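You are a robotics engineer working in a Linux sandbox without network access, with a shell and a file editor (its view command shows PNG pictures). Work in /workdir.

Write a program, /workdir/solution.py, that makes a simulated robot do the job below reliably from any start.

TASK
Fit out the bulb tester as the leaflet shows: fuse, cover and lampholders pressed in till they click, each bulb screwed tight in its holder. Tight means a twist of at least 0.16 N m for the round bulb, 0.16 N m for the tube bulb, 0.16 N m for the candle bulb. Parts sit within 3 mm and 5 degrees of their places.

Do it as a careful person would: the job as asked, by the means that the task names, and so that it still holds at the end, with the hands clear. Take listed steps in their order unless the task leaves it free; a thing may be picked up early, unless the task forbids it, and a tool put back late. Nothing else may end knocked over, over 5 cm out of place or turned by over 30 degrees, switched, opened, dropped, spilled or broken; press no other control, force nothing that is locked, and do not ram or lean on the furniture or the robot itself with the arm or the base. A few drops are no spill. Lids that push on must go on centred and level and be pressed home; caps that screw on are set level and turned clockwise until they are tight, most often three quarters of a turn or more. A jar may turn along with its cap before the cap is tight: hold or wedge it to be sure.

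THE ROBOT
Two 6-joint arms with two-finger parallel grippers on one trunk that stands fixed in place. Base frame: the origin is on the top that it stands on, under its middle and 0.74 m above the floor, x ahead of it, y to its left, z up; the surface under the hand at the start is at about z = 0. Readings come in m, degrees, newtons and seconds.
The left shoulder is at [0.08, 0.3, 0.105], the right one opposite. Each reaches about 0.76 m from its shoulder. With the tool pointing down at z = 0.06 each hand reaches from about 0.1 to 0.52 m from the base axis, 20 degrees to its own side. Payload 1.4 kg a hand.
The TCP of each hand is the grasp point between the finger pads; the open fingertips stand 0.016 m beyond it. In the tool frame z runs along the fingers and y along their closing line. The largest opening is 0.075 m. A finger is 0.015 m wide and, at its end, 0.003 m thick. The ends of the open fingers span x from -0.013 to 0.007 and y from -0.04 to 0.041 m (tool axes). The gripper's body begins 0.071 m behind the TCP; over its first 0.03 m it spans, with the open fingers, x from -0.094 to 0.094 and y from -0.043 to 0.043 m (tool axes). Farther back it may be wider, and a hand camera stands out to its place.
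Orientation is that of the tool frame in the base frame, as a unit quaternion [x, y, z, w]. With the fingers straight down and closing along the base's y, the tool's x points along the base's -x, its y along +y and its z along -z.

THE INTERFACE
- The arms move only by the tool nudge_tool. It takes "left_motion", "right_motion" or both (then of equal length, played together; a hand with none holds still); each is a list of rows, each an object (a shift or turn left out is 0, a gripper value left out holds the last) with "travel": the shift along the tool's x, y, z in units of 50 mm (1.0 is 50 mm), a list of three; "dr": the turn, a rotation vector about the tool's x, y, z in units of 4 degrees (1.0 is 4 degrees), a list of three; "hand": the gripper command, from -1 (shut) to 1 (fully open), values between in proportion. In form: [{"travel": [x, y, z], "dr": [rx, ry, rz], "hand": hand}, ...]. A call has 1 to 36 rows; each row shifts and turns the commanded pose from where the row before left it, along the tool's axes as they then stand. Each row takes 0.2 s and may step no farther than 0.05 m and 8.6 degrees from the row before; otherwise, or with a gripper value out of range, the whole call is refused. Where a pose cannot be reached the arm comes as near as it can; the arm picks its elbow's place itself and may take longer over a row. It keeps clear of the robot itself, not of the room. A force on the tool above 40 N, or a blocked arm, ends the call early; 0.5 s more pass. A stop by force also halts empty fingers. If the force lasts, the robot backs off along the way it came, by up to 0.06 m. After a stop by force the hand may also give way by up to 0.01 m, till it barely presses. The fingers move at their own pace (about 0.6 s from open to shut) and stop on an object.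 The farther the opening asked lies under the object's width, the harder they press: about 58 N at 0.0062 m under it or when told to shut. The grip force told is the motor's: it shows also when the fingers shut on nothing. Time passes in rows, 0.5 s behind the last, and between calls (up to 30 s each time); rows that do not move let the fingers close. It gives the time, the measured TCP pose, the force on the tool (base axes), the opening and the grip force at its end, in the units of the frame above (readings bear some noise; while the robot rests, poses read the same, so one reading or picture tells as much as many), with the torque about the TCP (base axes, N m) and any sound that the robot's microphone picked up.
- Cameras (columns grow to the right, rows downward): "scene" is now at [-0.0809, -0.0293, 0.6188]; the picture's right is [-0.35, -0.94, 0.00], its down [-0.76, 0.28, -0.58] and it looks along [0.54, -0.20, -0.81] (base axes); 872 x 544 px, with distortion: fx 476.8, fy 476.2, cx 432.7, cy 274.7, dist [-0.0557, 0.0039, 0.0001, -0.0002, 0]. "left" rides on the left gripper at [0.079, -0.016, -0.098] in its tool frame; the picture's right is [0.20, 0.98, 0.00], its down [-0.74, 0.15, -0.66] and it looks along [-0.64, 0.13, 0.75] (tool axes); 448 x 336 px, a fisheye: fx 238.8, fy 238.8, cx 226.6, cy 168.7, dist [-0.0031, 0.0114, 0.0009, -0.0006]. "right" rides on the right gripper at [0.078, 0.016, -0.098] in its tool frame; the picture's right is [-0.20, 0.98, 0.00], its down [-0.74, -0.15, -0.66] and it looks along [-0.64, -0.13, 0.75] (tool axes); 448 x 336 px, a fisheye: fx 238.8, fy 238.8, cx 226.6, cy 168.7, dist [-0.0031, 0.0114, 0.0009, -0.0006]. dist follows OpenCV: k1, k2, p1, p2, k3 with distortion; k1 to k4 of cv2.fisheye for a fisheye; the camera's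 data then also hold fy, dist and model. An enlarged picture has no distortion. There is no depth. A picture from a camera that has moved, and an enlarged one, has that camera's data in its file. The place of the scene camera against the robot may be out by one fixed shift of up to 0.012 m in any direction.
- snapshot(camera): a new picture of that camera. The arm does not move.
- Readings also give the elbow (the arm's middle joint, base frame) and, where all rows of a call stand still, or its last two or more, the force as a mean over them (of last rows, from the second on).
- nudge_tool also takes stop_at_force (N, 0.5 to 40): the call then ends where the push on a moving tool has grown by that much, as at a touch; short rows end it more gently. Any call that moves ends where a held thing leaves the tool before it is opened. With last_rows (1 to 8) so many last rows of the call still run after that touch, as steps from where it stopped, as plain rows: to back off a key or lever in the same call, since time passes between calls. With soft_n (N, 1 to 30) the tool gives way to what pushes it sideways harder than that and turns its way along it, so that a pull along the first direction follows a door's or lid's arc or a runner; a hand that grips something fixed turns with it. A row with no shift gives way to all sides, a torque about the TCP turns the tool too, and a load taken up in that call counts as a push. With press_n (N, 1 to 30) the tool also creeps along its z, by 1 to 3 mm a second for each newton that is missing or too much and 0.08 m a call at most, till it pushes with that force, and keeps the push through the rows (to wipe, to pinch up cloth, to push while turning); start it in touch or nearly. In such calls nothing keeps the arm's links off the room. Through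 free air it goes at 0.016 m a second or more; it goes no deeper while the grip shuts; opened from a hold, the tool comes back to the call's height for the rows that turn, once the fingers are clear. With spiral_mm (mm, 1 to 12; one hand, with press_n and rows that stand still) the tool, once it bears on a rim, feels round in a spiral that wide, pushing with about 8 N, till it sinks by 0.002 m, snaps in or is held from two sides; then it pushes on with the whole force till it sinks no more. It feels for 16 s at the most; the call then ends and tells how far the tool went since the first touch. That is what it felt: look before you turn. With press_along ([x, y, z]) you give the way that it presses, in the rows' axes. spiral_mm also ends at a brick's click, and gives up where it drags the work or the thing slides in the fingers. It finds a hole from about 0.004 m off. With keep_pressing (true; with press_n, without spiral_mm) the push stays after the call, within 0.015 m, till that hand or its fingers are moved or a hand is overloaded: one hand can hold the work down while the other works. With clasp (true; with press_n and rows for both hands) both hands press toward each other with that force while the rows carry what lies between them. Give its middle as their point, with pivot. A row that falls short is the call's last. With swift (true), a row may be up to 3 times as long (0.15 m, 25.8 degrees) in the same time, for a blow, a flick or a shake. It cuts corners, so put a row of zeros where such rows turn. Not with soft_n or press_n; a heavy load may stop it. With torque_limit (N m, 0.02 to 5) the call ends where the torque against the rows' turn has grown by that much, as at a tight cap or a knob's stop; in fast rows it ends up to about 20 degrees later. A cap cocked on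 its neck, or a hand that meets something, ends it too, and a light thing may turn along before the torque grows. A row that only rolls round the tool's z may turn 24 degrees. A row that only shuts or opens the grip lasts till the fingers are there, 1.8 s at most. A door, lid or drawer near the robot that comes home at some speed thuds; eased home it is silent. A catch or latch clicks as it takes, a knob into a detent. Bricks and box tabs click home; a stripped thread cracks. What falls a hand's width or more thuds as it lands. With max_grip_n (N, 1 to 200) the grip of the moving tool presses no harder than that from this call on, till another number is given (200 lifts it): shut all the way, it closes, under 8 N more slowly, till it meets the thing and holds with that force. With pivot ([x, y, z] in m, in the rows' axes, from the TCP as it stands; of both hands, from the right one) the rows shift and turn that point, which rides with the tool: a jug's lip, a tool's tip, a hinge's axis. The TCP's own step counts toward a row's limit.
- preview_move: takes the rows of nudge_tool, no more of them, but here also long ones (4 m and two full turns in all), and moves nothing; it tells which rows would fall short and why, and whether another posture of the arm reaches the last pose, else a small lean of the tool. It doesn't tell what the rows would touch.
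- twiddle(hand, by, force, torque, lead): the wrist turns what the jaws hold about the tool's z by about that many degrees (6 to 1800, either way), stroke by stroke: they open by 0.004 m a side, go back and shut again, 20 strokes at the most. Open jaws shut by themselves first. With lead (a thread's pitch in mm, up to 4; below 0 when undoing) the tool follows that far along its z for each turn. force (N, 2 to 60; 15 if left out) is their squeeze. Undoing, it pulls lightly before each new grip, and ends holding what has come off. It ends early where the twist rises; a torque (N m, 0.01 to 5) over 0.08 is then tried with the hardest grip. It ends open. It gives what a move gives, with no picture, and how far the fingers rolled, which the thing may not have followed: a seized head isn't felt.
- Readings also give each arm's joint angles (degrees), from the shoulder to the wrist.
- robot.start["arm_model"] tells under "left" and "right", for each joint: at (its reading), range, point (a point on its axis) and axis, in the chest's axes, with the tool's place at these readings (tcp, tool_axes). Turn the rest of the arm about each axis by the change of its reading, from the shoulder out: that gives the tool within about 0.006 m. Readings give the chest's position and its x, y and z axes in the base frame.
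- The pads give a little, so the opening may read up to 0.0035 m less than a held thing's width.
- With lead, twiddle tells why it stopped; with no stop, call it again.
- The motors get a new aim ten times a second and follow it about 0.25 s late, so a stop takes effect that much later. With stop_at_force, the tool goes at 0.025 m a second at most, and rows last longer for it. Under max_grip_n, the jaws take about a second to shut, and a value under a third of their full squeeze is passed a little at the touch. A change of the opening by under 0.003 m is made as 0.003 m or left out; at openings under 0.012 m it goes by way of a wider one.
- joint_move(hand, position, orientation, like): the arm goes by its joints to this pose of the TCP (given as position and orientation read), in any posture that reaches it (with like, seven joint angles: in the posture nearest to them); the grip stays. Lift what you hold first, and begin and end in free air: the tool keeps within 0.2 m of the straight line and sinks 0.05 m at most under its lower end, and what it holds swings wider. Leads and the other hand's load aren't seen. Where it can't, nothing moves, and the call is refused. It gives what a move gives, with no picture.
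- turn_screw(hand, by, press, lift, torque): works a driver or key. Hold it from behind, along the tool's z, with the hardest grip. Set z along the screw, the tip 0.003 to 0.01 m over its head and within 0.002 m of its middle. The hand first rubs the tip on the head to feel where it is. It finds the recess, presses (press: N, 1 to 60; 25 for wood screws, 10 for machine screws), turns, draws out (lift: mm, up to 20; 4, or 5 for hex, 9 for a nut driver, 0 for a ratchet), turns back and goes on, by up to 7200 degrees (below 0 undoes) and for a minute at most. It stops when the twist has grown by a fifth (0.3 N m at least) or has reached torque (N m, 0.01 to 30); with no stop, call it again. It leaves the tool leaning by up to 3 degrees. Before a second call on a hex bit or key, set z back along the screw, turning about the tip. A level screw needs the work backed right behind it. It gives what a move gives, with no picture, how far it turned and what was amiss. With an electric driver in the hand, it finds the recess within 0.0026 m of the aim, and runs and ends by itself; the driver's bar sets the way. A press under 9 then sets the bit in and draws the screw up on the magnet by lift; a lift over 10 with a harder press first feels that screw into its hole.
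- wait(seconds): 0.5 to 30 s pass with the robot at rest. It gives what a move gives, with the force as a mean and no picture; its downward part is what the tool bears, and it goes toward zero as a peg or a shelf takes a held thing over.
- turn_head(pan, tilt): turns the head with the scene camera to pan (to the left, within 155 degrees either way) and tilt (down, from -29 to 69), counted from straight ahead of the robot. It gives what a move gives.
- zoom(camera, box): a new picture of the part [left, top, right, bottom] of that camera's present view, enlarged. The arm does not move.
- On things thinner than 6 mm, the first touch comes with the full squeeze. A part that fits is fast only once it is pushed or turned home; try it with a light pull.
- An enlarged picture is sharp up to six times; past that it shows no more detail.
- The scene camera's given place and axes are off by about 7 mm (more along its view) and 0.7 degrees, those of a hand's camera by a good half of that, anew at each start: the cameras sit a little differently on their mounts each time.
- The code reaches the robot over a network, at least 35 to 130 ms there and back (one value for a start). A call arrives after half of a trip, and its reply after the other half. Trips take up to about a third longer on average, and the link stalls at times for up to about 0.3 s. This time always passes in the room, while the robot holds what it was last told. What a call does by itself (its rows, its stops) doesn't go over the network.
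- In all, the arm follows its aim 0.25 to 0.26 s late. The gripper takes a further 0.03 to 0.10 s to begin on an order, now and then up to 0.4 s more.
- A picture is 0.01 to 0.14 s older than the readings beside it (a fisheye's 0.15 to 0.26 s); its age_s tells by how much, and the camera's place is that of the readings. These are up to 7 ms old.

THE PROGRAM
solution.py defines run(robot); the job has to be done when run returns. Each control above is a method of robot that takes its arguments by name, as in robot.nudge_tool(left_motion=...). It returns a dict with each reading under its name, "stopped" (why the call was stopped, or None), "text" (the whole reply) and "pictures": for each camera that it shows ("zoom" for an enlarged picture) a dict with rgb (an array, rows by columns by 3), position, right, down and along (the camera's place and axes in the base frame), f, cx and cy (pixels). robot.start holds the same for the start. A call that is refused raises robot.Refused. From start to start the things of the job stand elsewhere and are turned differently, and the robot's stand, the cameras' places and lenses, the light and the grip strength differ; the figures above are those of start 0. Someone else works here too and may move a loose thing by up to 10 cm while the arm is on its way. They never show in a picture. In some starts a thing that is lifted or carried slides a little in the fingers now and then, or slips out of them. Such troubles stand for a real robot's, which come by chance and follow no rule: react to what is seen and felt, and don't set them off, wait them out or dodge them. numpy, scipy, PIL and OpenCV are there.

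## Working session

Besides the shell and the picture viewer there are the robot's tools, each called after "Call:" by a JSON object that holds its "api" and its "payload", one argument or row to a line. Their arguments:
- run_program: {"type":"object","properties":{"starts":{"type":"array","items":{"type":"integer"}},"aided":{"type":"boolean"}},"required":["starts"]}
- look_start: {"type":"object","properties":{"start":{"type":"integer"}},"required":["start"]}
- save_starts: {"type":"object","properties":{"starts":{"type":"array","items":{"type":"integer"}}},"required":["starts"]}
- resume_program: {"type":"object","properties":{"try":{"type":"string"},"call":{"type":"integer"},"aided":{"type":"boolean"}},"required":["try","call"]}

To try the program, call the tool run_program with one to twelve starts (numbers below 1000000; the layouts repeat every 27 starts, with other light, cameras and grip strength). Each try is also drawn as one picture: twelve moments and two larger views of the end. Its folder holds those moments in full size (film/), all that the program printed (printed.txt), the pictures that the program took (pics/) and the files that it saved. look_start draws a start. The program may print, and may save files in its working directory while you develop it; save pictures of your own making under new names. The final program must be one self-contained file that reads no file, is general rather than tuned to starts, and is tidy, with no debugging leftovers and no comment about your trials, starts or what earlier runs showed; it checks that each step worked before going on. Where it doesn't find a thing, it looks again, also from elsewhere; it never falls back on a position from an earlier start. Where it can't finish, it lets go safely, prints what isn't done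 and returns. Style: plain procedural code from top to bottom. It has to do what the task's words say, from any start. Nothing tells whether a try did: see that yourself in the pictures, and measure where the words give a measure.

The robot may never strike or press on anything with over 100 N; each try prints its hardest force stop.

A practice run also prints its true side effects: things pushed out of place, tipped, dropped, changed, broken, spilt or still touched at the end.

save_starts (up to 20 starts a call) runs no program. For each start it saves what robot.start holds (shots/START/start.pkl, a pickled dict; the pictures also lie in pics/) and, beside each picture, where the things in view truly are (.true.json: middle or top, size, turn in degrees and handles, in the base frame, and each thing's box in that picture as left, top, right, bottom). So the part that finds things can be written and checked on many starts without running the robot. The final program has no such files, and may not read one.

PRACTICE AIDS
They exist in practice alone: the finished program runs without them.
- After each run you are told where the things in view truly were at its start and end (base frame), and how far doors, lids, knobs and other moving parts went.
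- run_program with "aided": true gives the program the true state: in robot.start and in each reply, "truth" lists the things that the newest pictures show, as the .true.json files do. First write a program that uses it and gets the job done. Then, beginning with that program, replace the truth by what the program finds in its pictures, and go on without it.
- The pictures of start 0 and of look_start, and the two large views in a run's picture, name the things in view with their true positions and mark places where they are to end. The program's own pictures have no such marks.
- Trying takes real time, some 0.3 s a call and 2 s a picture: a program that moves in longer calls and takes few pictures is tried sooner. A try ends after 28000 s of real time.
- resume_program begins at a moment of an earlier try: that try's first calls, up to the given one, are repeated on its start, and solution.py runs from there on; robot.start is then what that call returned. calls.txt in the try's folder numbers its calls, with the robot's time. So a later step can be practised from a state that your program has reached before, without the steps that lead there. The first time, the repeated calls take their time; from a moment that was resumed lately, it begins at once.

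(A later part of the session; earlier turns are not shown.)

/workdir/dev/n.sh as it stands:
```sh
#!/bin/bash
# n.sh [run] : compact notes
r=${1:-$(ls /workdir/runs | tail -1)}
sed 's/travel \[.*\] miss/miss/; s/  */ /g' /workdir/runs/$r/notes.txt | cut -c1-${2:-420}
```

```bash
cd /workdir && dev/n.sh | grep -v "path\|miss\|jaws"
```

```text
[1 583s r2] stroke 210 10
[1 583s r2] way in 6 4 17.5
[4 592s r11] trim 0.802 69 [-0.68 0.16 0.13] [-0.1 -0.06 0.18]
[5 592s r12] inspect hand round bulb 0.548 1 136
[5 592s r12] bulb at [-0.48 -0.11 9.57] 0.842
[10 609s r25] nudge {'torque_limit': 0.22} F [-3.9 -2.8 0.3] M [ 0.06 -0.1 0.1 ] open 45.8 31 []
[10 609s r25] screw 205 6.97 False [(0.102, 36.0, 0)]
[17 632s r43] nudge {'torque_limit': 0.22} F [0.5 0.4 2.3] M [-0.05 0.02 0.04] open 45.5 31.1 []
[17 632s r43] screw 410 4.87 False [(0.1, -168.0, 1)]
[23 653s r61] nudge {'torque_limit': 0.22} F [-0.7 -0.2 0.7] M [-0.01 -0.11 0.06] open 44.9 30.8 []
[23 653s r61] screw 615 2.84 False [(0.098, -13.0, 0)]
[29 672s r76] nudge {'torque_limit': 0.22} F [-0.9 0. 0.1] M [-0.01 -0.05 0.02] open 44.7 31.2 []
[29 672s r76] screw 820 0.774 False [(0.096, 144.0, 0)]
[35 691s r89] nudge {'torque_limit': 0.22} F [-2. 1.5 0.5] M [-0.04 -0.03 -0.13] open 45.5 29.2 ['stopped in row 13 (right hand): the torque grew by the amount asked; the commanded pose is now the measured one']
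[43 703s r101] twists [0.13 0.19 0.19 0.25 0.26 0.19 0.47 0.79]
[43 703s r101] screw 905 0.152 True [(0.095, 59.0, 1)]
[50 714s r108] trim 0.889 64 [ 1.63 -1.18 -0.08] [-0. 0.02 -0.08]
[51 714s r109] inspect hand round bulb 0.486 0.975 117
[51 714s r109] bulb at [-0.48 0.88 0.15] 0.617
[52 714s r109] TRUE [0.293, -0.025, 0.095] 0 59
[52 714s r109] SAVED b0
[52 714s r110] plan tube bulb stop 6 cost 3.6 0.272 0.175 tilts [15.41 15.5 ] [-1. -1.]
[58 727s r120] inspect hand tube bulb 0.922 0.965 221
[58 727s r120] hand sees tube bulb [ 0.6 0.44 -0.51] [ 0.09 0.01 -0.08]
[64 737s r127] held 0.922 142 [-0.54 -0.12 0.41] [-0.35 0.52 0.71]
[67 743s r132] lower [-0.56 0.89 3.24] strain [-3.3 0.44 -6.69] F [-0.5 -0.3 0.8]
[68 745s r134] lower [-0.56 0.33 0.15] strain [-1.02 -2.17 -5.47] F [-0.9 0.9 1.8]
[69 746s r135] lower [-0.47 0.23 -0.06] strain [-0.44 -1.94 -6.84] F [-0.3 0.4 4.4]
[70 747s r136] lower [-0.28 0.25 -0.26] strain [ -0.02 -2.09 -10. ] F [-0.6 0.9 8.1]
[71 749s r137] lower [-0.18 0.36 -0.24] strain [ 0.03 -2.32 -10. ] F [-1.6 0.9 8.3]
[74 753s r140] plan tube bulb stop 1 cost 1.66 0.176 1.48 tilts [ 9.5 80. ] [ 1. -1.]
[78 758s r145] inspect hand tube bulb 0.914 0.914 213
[78 758s r145] hand sees tube bulb [-1.59 2.37 0.19] [-0.68 -0.13 0.37]
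[83 767s r151] held 0.905 153 [-0.14 -0.13 0.51] [-0.43 0.57 0.23]
[86 775s r159] trim 0.955 127 [ 0.18 -2.54 -0.7 ] [ 0.19 -0.41 -0.07]
[87 775s r160] held 0.894 261 [-0.39 -0.4 1.1 ] [1.78 0.52 0.78]
[90 781s r164] lower [-0. 0.65 17.32] strain [ 0.97 -0.88 -5.89] F [-0.3 -0.2 0.6]
[91 782s r166] lower [ 0.42 -0.17 13.62] strain [ 0.71 -2.64 -6.45] F [-1. 0.5 0.9]
[92 784s r167] lower [-0.18 -0.08 10.9 ] strain [-0.18 -1.68 -7.23] F [-0.3 0.8 1. ]
[93 785s r168] lower [-0.08 0.07 10.67] strain [ 0.55 -1.72 -8.98] F [-2.1 -2.2 2.2]
[94 786s r169] lower [ 0.29 0.6 10.78] strain [ 0.4 -2. -10. ] F [-1.2 -0.7 2.9]
[94 786s r169] set in tube bulb [ 0.76 0.87 10.85]
[97 790s r172] stroke 175 10
[97 790s r172] way in 15 4 14.9
[100 802s r182] trim 0.946 105 [-0.03 1.61 0.53] [ 0.05 0.33 -0.02]
[101 802s r183] inspect hand tube bulb 0.278 0.947 162
[101 802s r183] bulb at [0.03 0.33 6.96] 0.195
[107 819s r195] nudge {'torque_limit': 0.22} F [ 0.1 -0.5 2.9] M [-0.06 0.03 0.04] open 27.3 28.2 []
[107 819s r195] screw 170 5.61 False [(0.107, 88.0, 1)]
[113 839s r210] nudge {'torque_limit': 0.22} F [1.6 0.5 1.8] M [-0.07 0. 0.05] open 27.7 27.7 []
[113 839s r210] screw 340 4.05 False [(0.105, -81.0, 0)]
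[118 857s r225] nudge {'torque_limit': 0.22} F [-0.2 0.8 2.1] M [-0.01 0.02 0.05] open 27.5 27.6 []
[118 857s r225] screw 510 2.56 False [(0.104, 110.0, 0)]
[123 876s r240] nudge {'torque_limit': 0.22} F [-2.7 -1.4 1.7] M [-0.07 0. 0.06] open 27.5 28.4 []
[123 876s r240] screw 680 1 False [(0.103, -59.0, 0)]
[129 897s r257] nudge {'torque_limit': 0.22} F [-2.4 -1.8 1.2] M [-0.07 -0.14 0.02] open 27.9 28.4 []
[129 897s r257] screw 850 0 False [(0.102, 132.0, 0)]
[135 913s r269] nudge {'torque_limit': 0.22} F [3.2 2.4 1.6] M [-0.02 0.01 -0.14] open 27.5 27.8 ['stopped in row 9 (right hand): the torque grew by the amount asked; the commanded pose is now the measured one']
[144 927s r283] twists [0.13 0.19 0.18 0.2 0.16 0.33 0.38 0.45 0.58]
[144 927s r283] screw 915 0 True [(0.101, 75.0, 1)]
[150 935s r289] trim 0.963 158 [ 0.19 -0.26 -0.26] [-0.14 -0.04 -0.08]
[151 935s r290] inspect hand tube bulb 0.319 0.934 142
[151 935s r290] bulb at [-0.34 0.07 -0.21] 0.961
[152 935s r291] TRUE [0.353, -0.084, 0.101] 1 75
[152 935s r291] SAVED b1
[152 935s r291] plan candle bulb stop 1 cost 2.02 0.313 1.71 tilts [23.26 60. ] [-1. 1.]
[156 942s r297] inspect hand candle bulb 0.908 0.977 173
[156 942s r297] hand sees candle bulb [ 0.29 0.44 -0.58] [-0.75 0.08 -0.77]
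[161 950s r303] held 1 112 [-1.05 -0.14 0.13] [-0.24 -0.2 -0.26]
[164 960s r312] trim 0.935 143 [ 0.69 -1.64 -1.62] [ 0.09 -0.1 0.02]
[165 960s r314] held 0.818 225 [ 1.95 0.91 -0.75] [-0.14 0.19 0.67]
[167 963s r316] trim 0.895 128 [-0.59 0.15 -1.53] [ 0.19 -0.27 -0.09]
[168 963s r320] held 0.778 210 [ 1.19 0.55 -0.89] [ 0.32 -0.22 0.19]
[171 971s r326] lower [ 0.72 0.13 17.33] strain [-1.32 0.65 -3.65] F [ 1.4 -0.4 -0.1]
[172 972s r327] lower [-1.18 -0.56 14.47] strain [-2.37 0.93 -3.08] F [-1.4 0.7 -1. ]
[173 974s r328] lower [-0.07 0.46 12.48] strain [ 0.75 2.17 -4.65] F [-1. 0. 0.5]
[174 975s r329] lower [0.36 0.28 7.23] strain [-0.25 0.69 -7.1 ] F [-0.2 0.2 -0.1]
[175 976s r331] lower [0.3 0.28 7.09] strain [-1.08 0.6 -6.35] F [-1.1 0.4 3. ]
[176 978s r332] lower [ 0.36 -0.03 6.9 ] strain [ -1.33 0.33 -10. ] F [-0.8 -0.5 2.8]
[177 979s r333] lower [0.27 0.26 6.76] strain [ -1.81 0.66 -10. ] F [-0.3 -0.2 2.5]
[177 979s r333] set in candle bulb [0.35 0.97 6.82]
[180 983s r336] stroke 155 10
[180 983s r336] way in 8 4 -2.29
[183 994s r344] trim 0.9 90 [-0.63 0.64 2.12] [ 0.23 0.07 -0.02]
[184 994s r345] inspect hand candle bulb 0.251 0.965 166
[184 994s r345] bulb at [-0.28 0.46 5.65] 0.41
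[190 1010s r357] nudge {'torque_limit': 0.22} F [-3.1 -3. 0. ] M [ 0.04 -0.02 0.1 ] open 35.6 28.7 []
[190 1010s r357] screw 150 4.07 False [(0.11, 136.0, 0)]
[197 1029s r370] nudge {'torque_limit': 0.22} F [-2.3 -2.7 0.2] M [ 0.14 -0.07 0.06] open 35.4 28.7 []
[197 1029s r370] screw 300 3.15 False [(0.109, -14.0, 1)]
[203 1047s r382] nudge {'torque_limit': 0.22} F [-2.1 -1.7 1.2] M [-0.05 -0.03 0.06] open 35.6 30.7 []
[203 1047s r382] screw 450 1.93 False [(0.108, -163.0, 0)]
[208 1064s r394] nudge {'torque_limit': 0.22} F [-0.4 0. 1.2] M [-0.03 0.1 0.03] open 35.4 28.8 []
[208 1064s r394] screw 600 0.594 False [(0.107, 48.0, 0)]
[214 1081s r404] nudge {'torque_limit': 0.22} F [-1.5 -1.1 0.2] M [ 0.05 -0.07 0.04] open 35.4 31.4 []
[214 1081s r404] screw 750 0 False [(0.106, -101.0, 1)]
[220 1100s r416] nudge {'torque_limit': 0.22} F [0.6 0.7 1. ] M [ 0.05 -0.08 0.27] open 35.2 31 []
[220 1100s r416] screw 900 0 False [(0.105, 111.0, 1)]
[227 1114s r425] nudge {'torque_limit': 0.22} F [-0.5 0.1 1.4] M [-0.01 0.04 -0.2 ] open 35.2 30.9 ['stopped in row 3 (right hand): the torque grew by the amount asked; the commanded pose is now the measured one']
[232 1122s r432] twists [0.13 0.18 0.24 0.49 0.57]
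[232 1122s r432] screw 960 0 True [(0.105, 103.0, 1)]
[238 1130s r437] trim 0.886 101 [ 0.18 -0.68 0.48] [0.07 0.06 0.06]
[239 1130s r438] inspect hand candle bulb 0.268 0.994 162
[239 1130s r438] bulb at [ 0.07 0.17 -0.77] 0.425
[240 1130s r439] TRUE [0.41, -0.141, 0.105] 1 104
[240 1130s r439] SAVED b2
```

```bash
cd /workdir && ls && wc -l src/*.py && cat solution.py
```

```text
dev
pics
runs
shots
solution.py
src
start0
view
  283 src/a_geometry.py
  256 src/b_vision.py
  133 src/c_arm.py
  198 src/d_motion.py
  297 src/e_looking.py
  174 src/f_grips.py
  313 src/g_handling.py
 1654 total
import sys; sys.path.insert(0,'/workdir/dev')
from run import *
from sol import *
import sol
def main(robot):
    w=restore(robot,'021_start8/state_f.pkl')
    for p in PARTS[:5]: w.done.append(p.name);w.things[p.name]=goal_pose(w,p)
    for k,part in enumerate(BULBS):
        screw_in(w,part);w.done.append(part.name);true(w,part);set_trim(w,np.eye(4));save(w,'b%d'%k)
run=wrap(main)
```

```bash
cd /workdir && cat src/a_geometry.py src/c_arm.py src/d_motion.py
```

```text
"""Fits out the bulb tester: fuse, cover, three lampholders, three bulbs.

Every thing has a small 3D model. A model is found in a picture by its colours and then fitted to the picture's
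edges. The tester serves as the gauge for the cameras and the arm. Grips and paths are planned against the same
models. Lengths are in metres unless marked as mm, and a pose is a 4 x 4 matrix.
"""
from types import SimpleNamespace

import cv2
import numpy as np
from scipy.optimize import least_squares
from scipy.spatial import ConvexHull
from scipy.spatial.distance import cdist
from scipy.spatial.transform import Rotation

rad = np.radians
norm = np.linalg.norm
inv = np.linalg.inv
rng = np.random.default_rng(0)
X, Y, Z = 0, 1, 2
UP = np.array([0.0, 0.0, 1.0])
def note(*a): pass  #D
def shown(*a, **k): pass  #D


# ---------------------------------------------------------------- poses

def mm(values):
    return np.array(values, float) / 1000


def unit(v):
    return v / (norm(v, axis=-1, keepdims=True) + 1e-12)


def shift(p):
    p = np.asarray(p, float)
    T = np.tile(np.eye(4), p.shape[:-1] + (1, 1))
    T[..., :3, 3] = p
    return T


def spin(axis, angle):
    T = np.tile(np.eye(4), np.shape(angle) + (1, 1))
    i, j = (axis + 1) % 3, (axis + 2) % 3
    T[..., i, i] = T[..., j, j] = np.cos(angle)
    T[..., j, i] = np.sin(angle)
    T[..., i, j] = -T[..., j, i]
    return T


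def carry(T, points):
    """Points given in the frame T (or in each of many), expressed outside it."""
    return points @ np.swapaxes(T[..., :3, :3], -1, -2) + (T[:3, 3] if T.ndim == 2 else T[..., None, :3, 3])


def nudged(T, step, about=(0, 0, 0)):
    """T shifted by step[:3] and turned by step[3:6] (outer axes) about its own point `about`."""
    step = np.asarray(step, float)
    pivot = T[..., :3, :3] @ np.asarray(about, float) + T[..., :3, 3]
    D = shift(pivot + step[..., :3])
    D[..., :3, :3] = Rotation.from_rotvec(step[..., 3:6]).as_matrix()
    return D @ shift(-pivot) @ T


def gap(A, B, about=(0, 0, 0)):
    """The step for which nudged(A, step, about) is B."""
    turn = Rotation.from_matrix(B[..., :3, :3] @ np.swapaxes(A[..., :3, :3], -1, -2)).as_rotvec()
    return np.concatenate([(B - A)[..., :3, :] @ np.r_[about, 1], turn], -1)


def spread(xy, z, tilt, yaw):
    """Six tolerances from mm and degrees."""
    return np.r_[mm([xy, xy, z]), rad([tilt, tilt, yaw])]


# ---------------------------------------------------------------- models of the things

COLOURS = ["white", "pale", "red", "brown", "yellow", "green", "black", "wood", "metal", "print"]


def box(length, width, foot, top, x=0, y=0):
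    return mm([[x, y, (foot + top) / 2], [length / 2, width / 2, (top - foot) / 2]])


def box_distance(b, P, rounding=0.0):
    d = np.abs(P - b[0]) - b[1] + rounding
    return norm(np.maximum(d, 0), axis=-1) + np.minimum(d.max(-1), 0) - rounding


def lathe_distance(profile, P):
    z, r = P[..., Z], np.hypot(P[..., X], P[..., Y])
    corners = np.vstack([profile[0] * [1, 0], profile, profile[-1] * [1, 0]])
    nearest = np.inf
    for (z0, r0), (dz, dr) in zip(corners, np.diff(corners, axis=0)):
        t = np.clip(((z - z0) * dz + (r - r0) * dr) / (dz * dz + dr * dr), 0, 1)
        nearest = np.minimum(nearest, (z - z0 - t * dz) ** 2 + (r - r0 - t * dr) ** 2)
    return np.sqrt(nearest) * np.where(r < np.interp(z, *profile.T, left=0, right=0), -1, 1)


def distance(model, P):
    """Signed distance from a model to points in its own frame."""
    d = np.full(P.shape[:-1], 9.0)
    for b in model.get("boxes", []):
        d = np.minimum(d, box_distance(b, P, model.get("rounding", 0)))
    if "profile" in model:
        d = np.minimum(d, lathe_distance(model["profile"], P))
    if "faces" in model:
        d = np.minimum(d, (P @ model["faces"][:, :3].T + model["faces"][:, 3]).max(-1))
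    for x, floor, radius in model.get("bores", []):
        d = np.maximum(d, np.minimum(radius - np.hypot(P[..., X] - x, P[..., Y]), P[..., Z] - floor))
    for b in model.get("pockets", []):
        d = np.maximum(d, -box_distance(b + [0, 0, 0.01], P))
    return d


def finished(bands, rests=((0, 0),), halo=3, marks=(), feet=0, **model):
    """Adds bounds, coloured surface points and resting poses to a model.

    bands: (height in mm from which it holds, colour); rests: (tilt, turn about its own axis) in degrees;
    marks: (colour, outward direction, points in mm) of patches that tell which way round it is.
    """
    ends = [b[0] + s * b[1] for b in model.get("boxes", []) for s in (1, -1)]
    ends += [[s * r, s * r, z] for z, r in model.get("profile", []) for s in (1, -1)]
    if "corners" in model:
        ends, model["faces"] = model["corners"], ConvexHull(model["corners"]).equations
    low, high, halo = np.min(ends, 0), np.max(ends, 0), halo / 1000
    solid = dict(model, bores=[], pockets=[])
    P = rng.uniform(low - 1.5 * halo, high + 1.5 * halo, (30000, 3))
    P = P[np.abs(distance(solid, P) - halo) < halo / 3]
    picked, far = [], np.ones(len(P))
    for _ in range(1200):
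        picked.append(far.argmax())
        far = np.minimum(far, norm(P - P[picked[-1]], axis=1))
    P = P[picked]
    d = distance(solid, P)
    normals = unit(distance(solid, P[:, None] + 1e-5 * np.eye(3)) - d[:, None])
    cloud = P - d[:, None] * normals
    skin, normals = cloud[:220], normals[:220]
    closed = distance(model, skin) < 0.001
    spots, normals = (skin - normals * halo / 4)[closed], normals[closed]
    colours = [bands[i][1] for i in np.searchsorted(mm([height for height, _ in bands[1:]]), skin[closed, Z])]
    for colour, outward, points in marks:
        spots = np.vstack([spots, mm(points)])
        normals = np.vstack([normals, np.tile(outward, (len(points), 1))])
        colours += [colour] * len(points)
    middle = (low + high) / 2
    resting = [spin(Y, rad(tilt)) @ spin(Z, rad(turn)) @ shift(-middle) for tilt, turn in rests]
    return dict(model, middle=middle, reach=norm(skin - middle, axis=1).max(), halo=halo,
                cloud=cloud.astype(np.float32), skin=skin, spots=spots, normals=normals,
                colours=np.array([COLOURS.index(c) for c in colours]),
                rests=[shift(UP * (feet / 1000 - carry(T, skin)[:, Z].min())) @ T for T in resting])


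def holder_model(colour, side, outer, inner):
    return finished([(0, colour)], [(0, 0), (93.6, 0), (180, 0)], boxes=[box(side, side, 0, 10.5)], rounding=0.0013,
                    profile=mm([[10.5, outer], [44, outer]]), bores=mm([[0, 28, inner]]),
                    rings=mm([[0, 44, outer], [0, 44, inner + 1.5]]))


def bulb_model(colour, tilts, glass, profile):
    rings = [[0, z, r] for z, r in profile if z in (24, glass)]
    return finished([(0, "metal"), (24, "white"), (glass, colour)], [(tilt, 0) for tilt in tilts],
                    profile=mm(profile), rings=mm(rings))


def leaflet_model():
    """A tent whose printed side faces -y. It is found by how much print that side covers."""
    sheet = mm([[-213, -96, 2], [213, -96, 2], [213, 55, 264], [-213, 55, 264]])
    spots = np.linspace(np.linspace(sheet[0], sheet[1], 22), np.linspace(sheet[3], sheet[2], 22), 16).reshape(-1, 3)
    model = finished([(0, "print")], halo=16, corners=np.vstack([sheet, sheet[:2] * [1, -1, 1]]),
                     lines=list(zip(sheet, np.roll(sheet, 1, 0))))
    return dict(model, spots=spots, colours=np.full(len(spots), COLOURS.index("print")), flat=True, margin=0.008,
                normals=np.tile(unit(np.cross(sheet[1] - sheet[0], sheet[3] - sheet[0])), (len(spots), 1)))


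def jaw_model(opening):
    """The outline of the fingers as the hand's camera sees it, in the tool's frame."""
    corners = mm([[5.8, 3, 14.5], [6, 7.5, -11.9], [5.9, 21.24, -44.8], [4.8, 0, 15.5], [-6.7, 0, 15.5],
                  [-42.3, 1.3, -27.9]]) + [0, opening / 2, 0]
    lines = [corners[[i, i + 1]] * [1, side, 1] for i in (0, 1, 3, 4) for side in (1, -1)]
    return dict(lines=lines, middle=np.zeros(3))


MODELS = {
    "tester": finished(
        [(0, "pale"), (31, "black")], halo=8, feet=5.3,
        boxes=[box(340, 110, 0, 30), box(50, 26, 30, 37, 120)]
        + [box(6, 3, 36, 47, x, y) for x in (106, 134) for y in (-6.9, 6.9)],
        pockets=[box(side, side, 22, 30, x) for x, side in ((-125, 45.3), (-40, 38.3), (40, 32.3))],
        lines=[mm([[-150, -55, z], [150, -55, z]]) for z in (5, 24)],
        marks=[("black", UP, [(x, y, 37) for x in (99, 116, 120, 124, 141) for y in (-8, 0, 8)]),
               ("green", (0, -1, 0), [(x, -55, 19) for x in range(-140, 141, 20)])]),
    "leaflet": leaflet_model(),
    "bulb block": finished([(0, "wood")], halo=6, boxes=[box(190, 56, 0, 24)]),
    "fuse cradle": finished([(0, "wood")], halo=5, boxes=[box(60, 44, 0, 13)]
                            + [box(6, 3, 12, 23, x, y) for x in (-14, 14) for y in (-6.9, 6.9)]),
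    "cartridge fuse": finished([(-19, "metal"), (-10.5, "white"), (10.5, "metal")], [(90, 0)], halo=2.5,
                               profile=mm([[-18.8, 5.05], [18.8, 5.05]]),
                               rings=mm([[0, z, 5.05] for z in (-18.8, -10.5, 10.5, 18.8)])),
    "fuse cover": finished([(0, "red")], [(0, 0), (90, 90), (90, 0)], boxes=[box(58, 34, 0, 27.8)], rounding=0.0006),
    "white lampholder": holder_model("white", 44, 19.7, 14.3),
    "black lampholder": holder_model("black", 36.8, 14.8, 9.4),
    "brown lampholder": holder_model("brown", 30.8, 13.3, 8),
    "round bulb": bulb_model("white", (79, 0, 180), 43.3, [
        (0, 8.4), (4.5, 13), (24, 13.3), (29, 15.4), (43.3, 19.3), (56, 23.5), (70, 20.5), (78.5, 11.7), (80, 4)]),
    "tube bulb": bulb_model("green", (89.5, 0), 40.5, [
        (0, 3.2), (5, 8.1), (24, 8.3), (30, 12.5), (40.5, 14), (44, 14.4), (82, 14.5), (89, 10.5), (92, 5)]),
    "candle bulb": bulb_model("yellow", (82.4, 101, 0), 42.5, [
        (0, 2.8), (5, 6.7), (24, 6.9), (30, 11.5), (42.5, 15.8), (46.5, 16.7), (58, 18.5), (78, 14.6), (94, 7),
        (99, 2)]),
}


def fixtures():
    """The robot's own parts on the bench: the head's mast and the arms' feet."""
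    plate = finished([(0, "black")], boxes=[box(72, 200, 0, 4)])
    pillar = finished([(0, "black")], profile=mm([[0, 40], [105, 40]]))
    mast = finished([(0, "black")], halo=6, profile=mm([[0, 36], [330, 36]]))
    mast_foot = finished([(0, "black")], profile=mm([[0, 66], [8, 66], [9, 56], [45, 52]]))
    return ([(mast, spin(Y, rad(-20))), (mast_foot, np.eye(4))]
            + [(model, shift([0.06, y, 0])) for model in (plate, pillar) for y in (-0.3, 0.3)])


def edge_points(model, eye):
    """Points on a model's edges and outline as seen from eye, and the way each edge runs."""
    points, ways = [], []
    rounding = model.get("rounding", 0)
    lines = [(a, b, np.zeros(3)) for a, b in model.get("lines", [])]
    for middle, half in model.get("boxes", []) + model.get("pockets", []):
        for axis in (X, Y, Z):
            for signs in ((0, 1, 1), (0, 1, -1), (0, -1, 1), (0, -1, -1)):
                out, along = np.roll(signs, axis), np.eye(3)[axis]
                lines.append((middle + (half - rounding) * (out - along), middle + (half - rounding) * (out + along),
                              out))
    for a, b, out in lines:
        count = int(np.sqrt(norm(b - a)) * 90)
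        P = np.linspace(a, b, count + 1)[1:-1]
        if rounding:
            n = unit(np.cross(b - a, eye - P))
            n *= np.sign(n @ out)[:, None]
            P = P + rounding * n * (n * out >= 0).all(1)[:, None]
        points.append(P)
        ways.append(np.tile(b - a, (len(P), 1)))
    a = np.linspace(0, 2 * np.pi, 44, endpoint=False)
    for x, z, r in model.get("rings", []):
        points.append(np.c_[x + r * np.cos(a), r * np.sin(a), z + 0 * a])
        ways.append(np.c_[-np.sin(a), np.cos(a), 0 * a])
    profile = model.get("profile", np.zeros((0, 2)))
    corners = np.vstack([profile[:1] * [1, 0], profile, profile[-1:] * [1, 0]])
    for (z, r), below, above in zip(profile, np.diff(corners, axis=0), np.diff(corners, axis=0)[1:]):
        toward = np.c_[eye[X] * np.cos(a) + eye[Y] * np.sin(a) - r, z - eye[Z] + 0 * a]
        on_outline = (toward @ below) * (toward @ above) < 0
        points.append(np.c_[r * np.cos(a), r * np.sin(a), z + 0 * a][on_outline])
        ways.append(np.c_[-np.sin(a), np.cos(a), 0 * a][on_outline])
    for lower, upper in zip(profile, profile[1:]):
        z, r = np.linspace(lower, upper, int(norm(upper - lower) / 0.0015) + 3)[1:-1].T
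        slope = (upper[1] - lower[1]) / (upper[0] - lower[0])
        cosine = (r + slope * (eye[Z] - z)) / np.hypot(eye[X], eye[Y])
        z, r, cosine = (v[np.abs(cosine) < 1] for v in (z, r, cosine))
        for side in (1, -1):
            a = np.arctan2(eye[Y], eye[X]) + side * np.arccos(cosine)
            points.append(np.c_[r * np.cos(a), r * np.sin(a), z])
            ways.append(np.c_[slope * np.cos(a), slope * np.sin(a), 1 + 0 * a])
    return np.vstack(points), unit(np.vstack(ways))


def screened(model, T, points, eye):
    """Which of the points a model at T hides from eye."""
    rays = unit(eye - points)
    ahead = ((carry(T, model["middle"]) - points) * rays).sum(1)
    reach = model.get("reach", 0.12)
    near = (norm(points + rays * ahead[:, None] - carry(T, model["middle"]), axis=1) < reach) & (ahead > -reach)
    P, rays = carry(inv(T), points[near]), rays[near] @ T[:3, :3]
    hit = np.zeros(len(P), bool)
    for step in range(16 if len(P) else 0):
        d = distance(model, P)
        hit |= d < -0.0001
        P = P + rays * (np.abs(d) + 0.0005 * (step + 1))[:, None]
    near[near] = hit
    return near


# ---------------------------------------------------------------- the arms' geometry

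FEET = {"right": shift([0.06, -0.3, 0.105]), "left": shift([0.06, 0.3, 0.105])}
LINKS = mm([[0, 0, 0], [20, 0, 0], [0, 0, 263.8], [-59.8, 0, 245.15], [0, 0, 73.7], [0, 0, 0], [44, 0, 166.15]])
AXES = (Z, Y, Y, Y, X, Z)
STIFFNESS = np.array([80, 80, 80, 10, 10, 10])
LOWEST, HIGHEST = rad([-147, -87, 22, -87, -87, -116]), rad([147, 117, 174, 87, 87, 116])
OFFSETS, SAGS, FOOT, MOUNT, LENS = (slice(i, i + 6) for i in range(0, 30, 6))
LIKELY_ERRORS = np.r_[rad([0.5, 1, 1, 4, 4, 4]), rad([0.1, 0.15, 0.15, 0.8, 0.8, 0.8]), spread(12, 3, 1, 1.5),
                      spread(5, 5, 1, 1), 0.01, 0.006, 0.006]
ARM_BALLS = {
    1: mm([[0, 0, 0, 52], [0, 0, 50, 42], [0, 0, 90, 38], [0, 0, 130, 38], [0, 0, 175, 48], [0, 0, 220, 56],
           [0, 0, 264, 56]]),
    2: mm([[-35, 0, 25, 48]] + [[-60, 0, z, 38] for z in (60, 100, 140, 180, 215)]),
    3: mm([[0, 0, 0, 46], [-35, 0, 35, 36], [-48, 0, 74, 36], [-75, 0, 74, 36], [0, 0, 60, 40]]),
}
HAND_BALLS = mm([[-44, 0, z, 34] for z in (-160, -135, -110)] + [[-80, 0, -98, 22], [87, 17, -107, 20]]
                + [[x, 10, -112, 10] for x in (0, 20, 40, 60)]
                + [[x, y, -72, 15] for x in (-83, -57, -31, -5) for y in (-34, -11, 11, 34)])
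FINGER_BALLS = mm([[3.5, 1.5, 14, 2], [-5.5, 1.5, 14, 2], [3, 2.5, 7, 3], [-10, 2.5, 7, 3], [3, 3, -1, 3.5],
                   [-7, 3, -1, 3.5], [-17, 3, -1, 3.5], [2, 4, -10, 4.5], [-11, 4, -10, 4.5], [-24, 4, -10, 4.5],
                   [0, 7, -21, 6.5], [-15, 7, -21, 6.5], [-30, 7, -21, 6.5], [-2, 10, -34, 9], [-22, 10, -34, 9],
                   [-42, 10, -35, 9]] + [[x, 14, -54, 12] for x in (-4, -29, -54, -80)])
FINGER_SECTIONS = mm([[[x, y, z] for x in (back, 6) for y in (0, thickness)]
                      for z, back, thickness in ((16, -7, 3), (-12, -30, 7.5), (-28, -43, 14), (-50, -88, 24))])


def link_frames(q, foot):
    """The frames of the six links and of the tool, for one posture or many."""
    frames = [foot]
    for i, axis in enumerate(AXES):
        frames.append(frames[-1] @ shift(LINKS[i]) @ spin(axis, q[..., i]))
    return frames[1:] + [frames[-1] @ shift(LINKS[6])]


def tool_pose(q, foot):
    return link_frames(q, foot)[-1]


def posture_for(T, foot):
    """Joint angles that give a tool pose; NaN where it is out of reach."""
    T = inv(foot) @ T @ shift(-LINKS[6])
    swing = np.arctan2(T[..., Y, 3], T[..., X, 3])
    T = spin(Z, -swing) @ T
    pitch = np.arctan2(T[..., X, Z], T[..., Z, Z]) % (2 * np.pi)
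    out = T[..., X, 3] - LINKS[1, X] - LINKS[4, Z] * np.sin(pitch)
    up = T[..., Z, 3] - LINKS[4, Z] * np.cos(pitch)
    upper, fore = norm(LINKS[2]), norm(LINKS[3])
    cosine = (out ** 2 + up ** 2 - upper ** 2 - fore ** 2) / (2 * upper * fore)
    bend = np.arccos(np.where(np.abs(cosine) <= 1, cosine, np.nan))
    shoulder = np.arctan2(out, up) - np.arctan2(fore * np.sin(bend), upper + fore * cosine)
    elbow = bend + np.arctan2(-LINKS[3, X], LINKS[3, Z])
    return np.stack([swing, shoulder, elbow, pitch - shoulder - elbow, -np.arcsin(np.clip(T[..., Y, Z], -1, 1)),
                     np.arctan2(T[..., Y, X], T[..., Y, Y])], -1)


def joint_loads(q):
    """Roughly the torque that the arm's own weight puts on each joint."""
    frames = link_frames(q, np.eye(4))
    centres = [carry(frames[i], mm([p]))[..., 0, :] for i, p in
               ((1, [0, 0, 132]), (2, [-30, 0, 122]), (3, [0, 0, 37]), (4, [0, 0, 20]), (5, [10, 0, 90]))]
    weights = 9.8 * np.array([1.4, 1.0, 0.45, 0.35, 0.6])
    loads = []
    for i, axis in enumerate(AXES):
        moment = sum(np.cross(centres[k] - frames[i][..., :3, 3], -UP * weights[k]) for k in range(max(i - 1, 0), 5))
        loads.append((moment * frames[i][..., :3, axis]).sum(-1))
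    return np.stack(loads, -1)


def hand_balls(opening):
    finger = FINGER_BALLS + [0, opening / 2, 0, 0]
    return np.vstack([HAND_BALLS, finger, finger * [1, -1, 1, 1]])


def arm_balls(q, foot, opening):
    """Middles and radii of balls that cover the arm, from the shoulder to the fingers."""
    frames = link_frames(q, foot)
    groups = {**ARM_BALLS, 6: hand_balls(opening)}
    return (np.concatenate([carry(frames[i], balls[:, :3]) for i, balls in groups.items()], -2),
            np.concatenate([balls[:, 3] for balls in groups.values()]))


def ball_mask(picture, middles, radii):
    """The pixels that the balls cover."""
    mask = np.zeros(picture["rgb"].shape[:2], np.uint8)
    a = np.linspace(0, 2 * np.pi, 16, endpoint=False)[:, None]
    for middle, radius in zip(carry(inv(picture["pose"]), middles), radii):
        if middle[Z] > 2 * radius:
            u = unit(np.cross(middle, [0, 1, 0]))
            rim = middle + radius * (u * np.cos(a) + unit(np.cross(middle, u)) * np.sin(a))
            cv2.fillConvexPoly(mask, project(picture, rim).astype(np.int32), 1)
    return mask


def finger_mask(picture, tool, opening):
    mask = np.zeros(picture["rgb"].shape[:2], np.uint8)
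    for side in (1, -1):
        uv = pixels(picture, carry(tool, (FINGER_SECTIONS + [0, opening / 2, 0]) * [1, side, 1]))
        for pair in zip(uv, uv[1:]):
            cv2.fillConvexPoly(mask, cv2.convexHull(np.vstack(pair).round().astype(np.int32)), 1)
    return cv2.dilate(mask, np.ones((5, 5)))


def read_pose(reply, side):
    T = shift(reply[side + "_position"])
    T[:3, :3] = Rotation.from_quat(reply[side + "_orientation"]).as_matrix()
    return T


def true_posture(errors, q):
    """The joint angles that the links really have when the motors read q: each has an offset and sags."""
    return q + errors[OFFSETS] + errors[SAGS] * joint_loads(q)


def motor_posture(errors, q):
    read = q
    for _ in range(3):
        read = read + q - true_posture(errors, read)
    return read


def true_foot(arm, errors):
    return arm.trim @ nudged(FEET[arm.side], errors[FOOT])


def true_mount(arm, errors):
    return nudged(arm.told_mount, errors[MOUNT])


def true_tool(arm, errors, read):
    return tool_pose(true_posture(errors, posture_for(read, FEET[arm.side])), true_foot(arm, errors))


# ---------------------------------------------------------------- moving

ROOM = 0.05


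class Setback(Exception):
    """A step did not go as planned."""


def new_world(robot):
    """All that the program knows: the arms, the cameras and where the things are."""
    start = robot.start
    arms = [SimpleNamespace(side=side, errors=0 * LIKELY_ERRORS, sightings=[], trim=np.eye(4),
                            aim=posture_for(read_pose(start, side), FEET[side]),
                            told_mount=inv(read_pose(start, side)) @ camera_pose(start["pictures"][side]))
            for side in ("right", "left")]
    w = SimpleNamespace(robot=robot, arm=arms[0], idle=arms[1], things={}, fixtures=fixtures(), held=None, grip=None,
                        done=[], heard="", views=dict(start["pictures"]), head_fix=np.eye(4),
                        gains={camera: white_balance(shot["rgb"]) for camera, shot in start["pictures"].items()})
    take_readings(w, start)
    return w


def take_readings(w, reply):
    w.reply = reply
    w.heard += str(reply.get("heard") or "")
    for arm in (w.arm, w.idle):
        arm.read = posture_for(read_pose(reply, arm.side), FEET[arm.side])
        arm.opening = reply[arm.side + "_gripper_width"]
        arm.foot = true_foot(arm, arm.errors)
        arm.q = true_posture(arm.errors, arm.read)
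        arm.tool = tool_pose(arm.q, arm.foot)


def change_arms(w):
    w.arm, w.idle = w.idle, w.arm


def nudge(w, aims, **options):
    """Gives the joints these aims, one a row."""
    arm = w.arm
    for first in range(0, len(aims), 36):
        poses = tool_pose(np.vstack([arm.aim, aims[first:first + 36]]), FEET[arm.side])
        rows = [{"travel": (step[:3] / 0.05).tolist(), "dr": (step[3:] / rad(4)).tolist()}
                for step in gap(np.eye(4), inv(poses[:-1]) @ poses[1:]).round(8)]
        take_readings(w, w.robot.nudge_tool(**{arm.side + "_motion": rows}, **options))
        arm.aim = aims[first + len(rows) - 1]
        if options or w.reply["stopped"] or "heard" in w.reply["text"] or "reach" in w.reply["text"]: note("  nudge", options, "F", np.array(w.reply["right_force"]), "M", np.array(w.reply["right_wrist_torque"]), "open", w.arm.opening * 1000, w.reply["right_finger_force"], [t for t in w.reply["text"].splitlines() if not t.startswith(("left_", "right_", "time", "chest", "head", "right joints"))])  #D
        if w.reply["stopped"] or "out of reach" in w.reply["text"]:
            arm.aim = arm.read
            break
    if w.held and arm.opening < 0.004:
        raise Setback("the %s slipped out of the fingers" % w.held)


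def aims_along(arm, postures, speed, rest):
    """Aims that lead through closely spaced true postures, easing in and out, and then rest for some rows."""
    q = motor_posture(arm.errors, np.vstack([arm.q, postures])) + arm.aim - arm.read
    poses = tool_pose(q, FEET[arm.side])
    steps = gap(poses[:-1], poses[1:])
    way = np.r_[0, np.cumsum(np.maximum(norm(steps[:, :3], axis=1), 0.3 * norm(steps[:, 3:], axis=1)))]
    count = int(way[-1] / (0.2 * speed)) + 3
    paces = np.minimum(np.minimum(np.arange(count) + 0.5, count - 0.5 - np.arange(count)), 2)
    marks = np.r_[np.cumsum(paces) / paces.sum(), np.ones(rest)] * way[-1]
    return np.stack([np.interp(marks, way, joint) for joint in q.T], 1)


def line_to(arm, T):
    """The postures on the straight way to a true tool pose."""
    postures = posture_for(nudged(arm.tool, np.linspace(0, gap(arm.tool, T), 20)), arm.foot)
    if np.isnan(postures).any():
        raise Setback("out of reach")
    return postures


def travel(w, postures, speed=0.18, rest=2):
    nudge(w, aims_along(w.arm, postures, speed, rest))
    miss = gap(w.arm.tool, tool_pose(postures[-1], w.arm.foot)); note("travel", np.degrees(w.arm.q), "miss", miss[:3] * 1000, np.degrees(miss[3:]))  #D
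    if w.reply["stopped"]:
        raise Setback("the arm was stopped: " + w.reply["stopped"])


def slide(w, T, rest=1):
    travel(w, line_to(w.arm, T), 0.08, rest)


def settle(w, T, within):
    """Brings the soft arm to a pose by correcting what is left of the way a few times. Height counts half."""
    for _ in range(4):
        miss = gap(w.arm.tool, T)
        if norm(miss[:3] * [1, 1, 0.5]) < within and norm(miss[3:]) < 12 * within:
            return
        slide(w, T, rest=2)
    if norm(gap(w.arm.tool, T)[:3]) > 0.005 + within:
        raise Setback("something is in the hand's way")


def relax(w):
    """Takes all strain off the joints."""
    nudge(w, np.linspace(w.arm.aim, w.arm.read, int(np.abs(w.arm.aim - w.arm.read).sum() / rad(5)) + 3))


def set_jaws(w, opening, **options):
    rows = [{"hand": float(np.clip(opening / 0.0375 - 1, -1, 1))}] + [{"travel": [0, 0, 0]}] * 2
    take_readings(w, w.robot.nudge_tool(**{w.arm.side + "_motion": rows}, **options))
    if options: note("  jaws", w.arm.opening * 1000, w.reply["right_finger_force"], w.reply["stopped"])  #D


def surroundings(w, skip=()):
    """Models and poses of all that is known to stand on the bench."""
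    stand = w.arm.foot @ inv(FEET[w.arm.side])
    return ([(model, stand @ T) for model, T in w.fixtures]
            + [(MODELS[name], T) for name, T in w.things.items() if name not in skip])


def room_at(w, P, radii, skip=()):
    """The gap, up to ROOM, between each ball and the nearest thing."""
    room = np.full(P.shape[:-1], ROOM)
    radii = radii + 0 * room
    for model, T in surroundings(w, skip):
        away = P - carry(T, model["middle"])
        near = np.einsum("...i,...i", away, away) < (model["reach"] + radii + ROOM) ** 2
        if near.any():
            room[near] = np.minimum(room[near], distance(model, carry(inv(T), P[near])) - radii[near]
                                    - model.get("margin", 0))
    others, sizes = arm_balls(w.idle.q, w.idle.foot, w.idle.opening)
    near = ((P > others.min(0) - 0.12) & (P < others.max(0) + 0.12)).all(-1)
    others, sizes = others[sizes > 0.01], sizes[sizes > 0.01] + 0.02
    room[near] = np.minimum(room[near], (cdist(P[near], others) - sizes).min(1) - radii[near])
    return room


def clearance(w, q, opening, load=(), skip=()):
    """For each posture, the least gap around the arm, and that around the fingers and the points they carry."""
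    P, radii = arm_balls(q, w.arm.foot, opening)
    upper, hand = slice(len(ARM_BALLS[1])), slice(-len(hand_balls(0)), -2 * len(FINGER_BALLS))
    own = norm(P[:, upper, None] - P[:, None, hand], axis=-1) - radii[upper, None] - radii[hand]
    P, radii = P[:, 3:], radii[3:]
    if len(load):
        P, radii = np.hstack([P, carry(tool_pose(q, w.arm.foot), load)]), np.r_[radii, np.zeros(len(load))]
    room = np.minimum(room_at(w, P, radii, skip), P[..., Z] - radii)
    return np.c_[np.minimum(room[:, radii >= 0.01].min(1), 2 * own.min((1, 2))), room[:, radii < 0.01].min(1)]


def joint_room(arm, q):
    """How far each posture is from the nearest end of a joint's range."""
    q = q - arm.errors[OFFSETS]
    return np.nan_to_num(np.minimum(q - LOWEST, HIGHEST - q).min(-1), nan=-1)


def find_path(w, goal):
    """A way in joint space: the straight one, bent at three points till it keeps well clear of things."""
    arm = w.arm
    load = carry(inv(w.grip), MODELS[w.held]["skin"][:40]) if w.held else ()
    knots = [0, 0.15, 0.5, 0.85, 1]
    corners = arm.q + np.outer(knots, goal - arm.q)
    wanted = ROOM * (0.7 if arm.sightings else 1)

    def between_corners(count):
        return np.array([np.interp(np.linspace(0, 1, count), [0, 0.2, 0.5, 0.8, 1], row) for row in np.eye(5)]).T

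    def cost(options, count=31):
        postures = (between_corners(count) @ options).reshape(-1, 6)
        room = clearance(w, postures, arm.opening, load).min(1).reshape(-1, count)
        tight = np.maximum(1 - room / wanted, 0) ** 2
        length = norm(np.diff(options, axis=1) * [1, 1, 1, 0.6, 0.6, 0.3], axis=2).sum(1)
        return length + 10 * tight.mean(1) + 10 * tight.max(1), room

    for size in np.tile(np.geomspace(0.4, 0.06, 4), 8):
        room = cost(corners[None], 121)[1][0]
        rising = np.linspace(0, 0.2, 121) - 0.003
        if (room >= np.minimum(0.7 * wanted, np.minimum(room[0] + rising, room[-1] + rising[::-1]))).all():
            break
        bends = rng.normal(size=(40, 1, 6)) * rng.uniform(size=(40, 1, 6)) * rng.integers(2, size=(40, 3, 1)) * size
        bends[0] = 0
        options = np.tile(corners, (40, 1, 1))
        options[:, 1:4] = np.clip(corners[1:4] + bends, *(arm.errors[OFFSETS] + [LOWEST + rad(3), HIGHEST - rad(3)]))
        corners = options[cost(options)[0].argmin()]
    room = cost(corners[None], 121)[1][0]
    note("path", (room[::10] * 1000).round(), room.min() * 1000)  #D
    if room.min() < min(room[0], room[-1], 0.008) - 0.003:
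        raise Setback("no free way")
    return between_corners(121) @ corners


def go(w, goal, rest=1):
    """Moves through free air to a posture."""
    arm = w.arm
    if joint_room(arm, goal) < -rad(1):
        raise Setback("out of reach")
    for _ in range(3):
        travel(w, find_path(w, goal), rest=rest)
        if np.abs(arm.q - goal).max() < rad(2.5):
            arm.aim = arm.read + np.clip(arm.aim - arm.read, -rad(0.8), rad(0.8))
            return
    raise Setback("the arm did not arrive")
```

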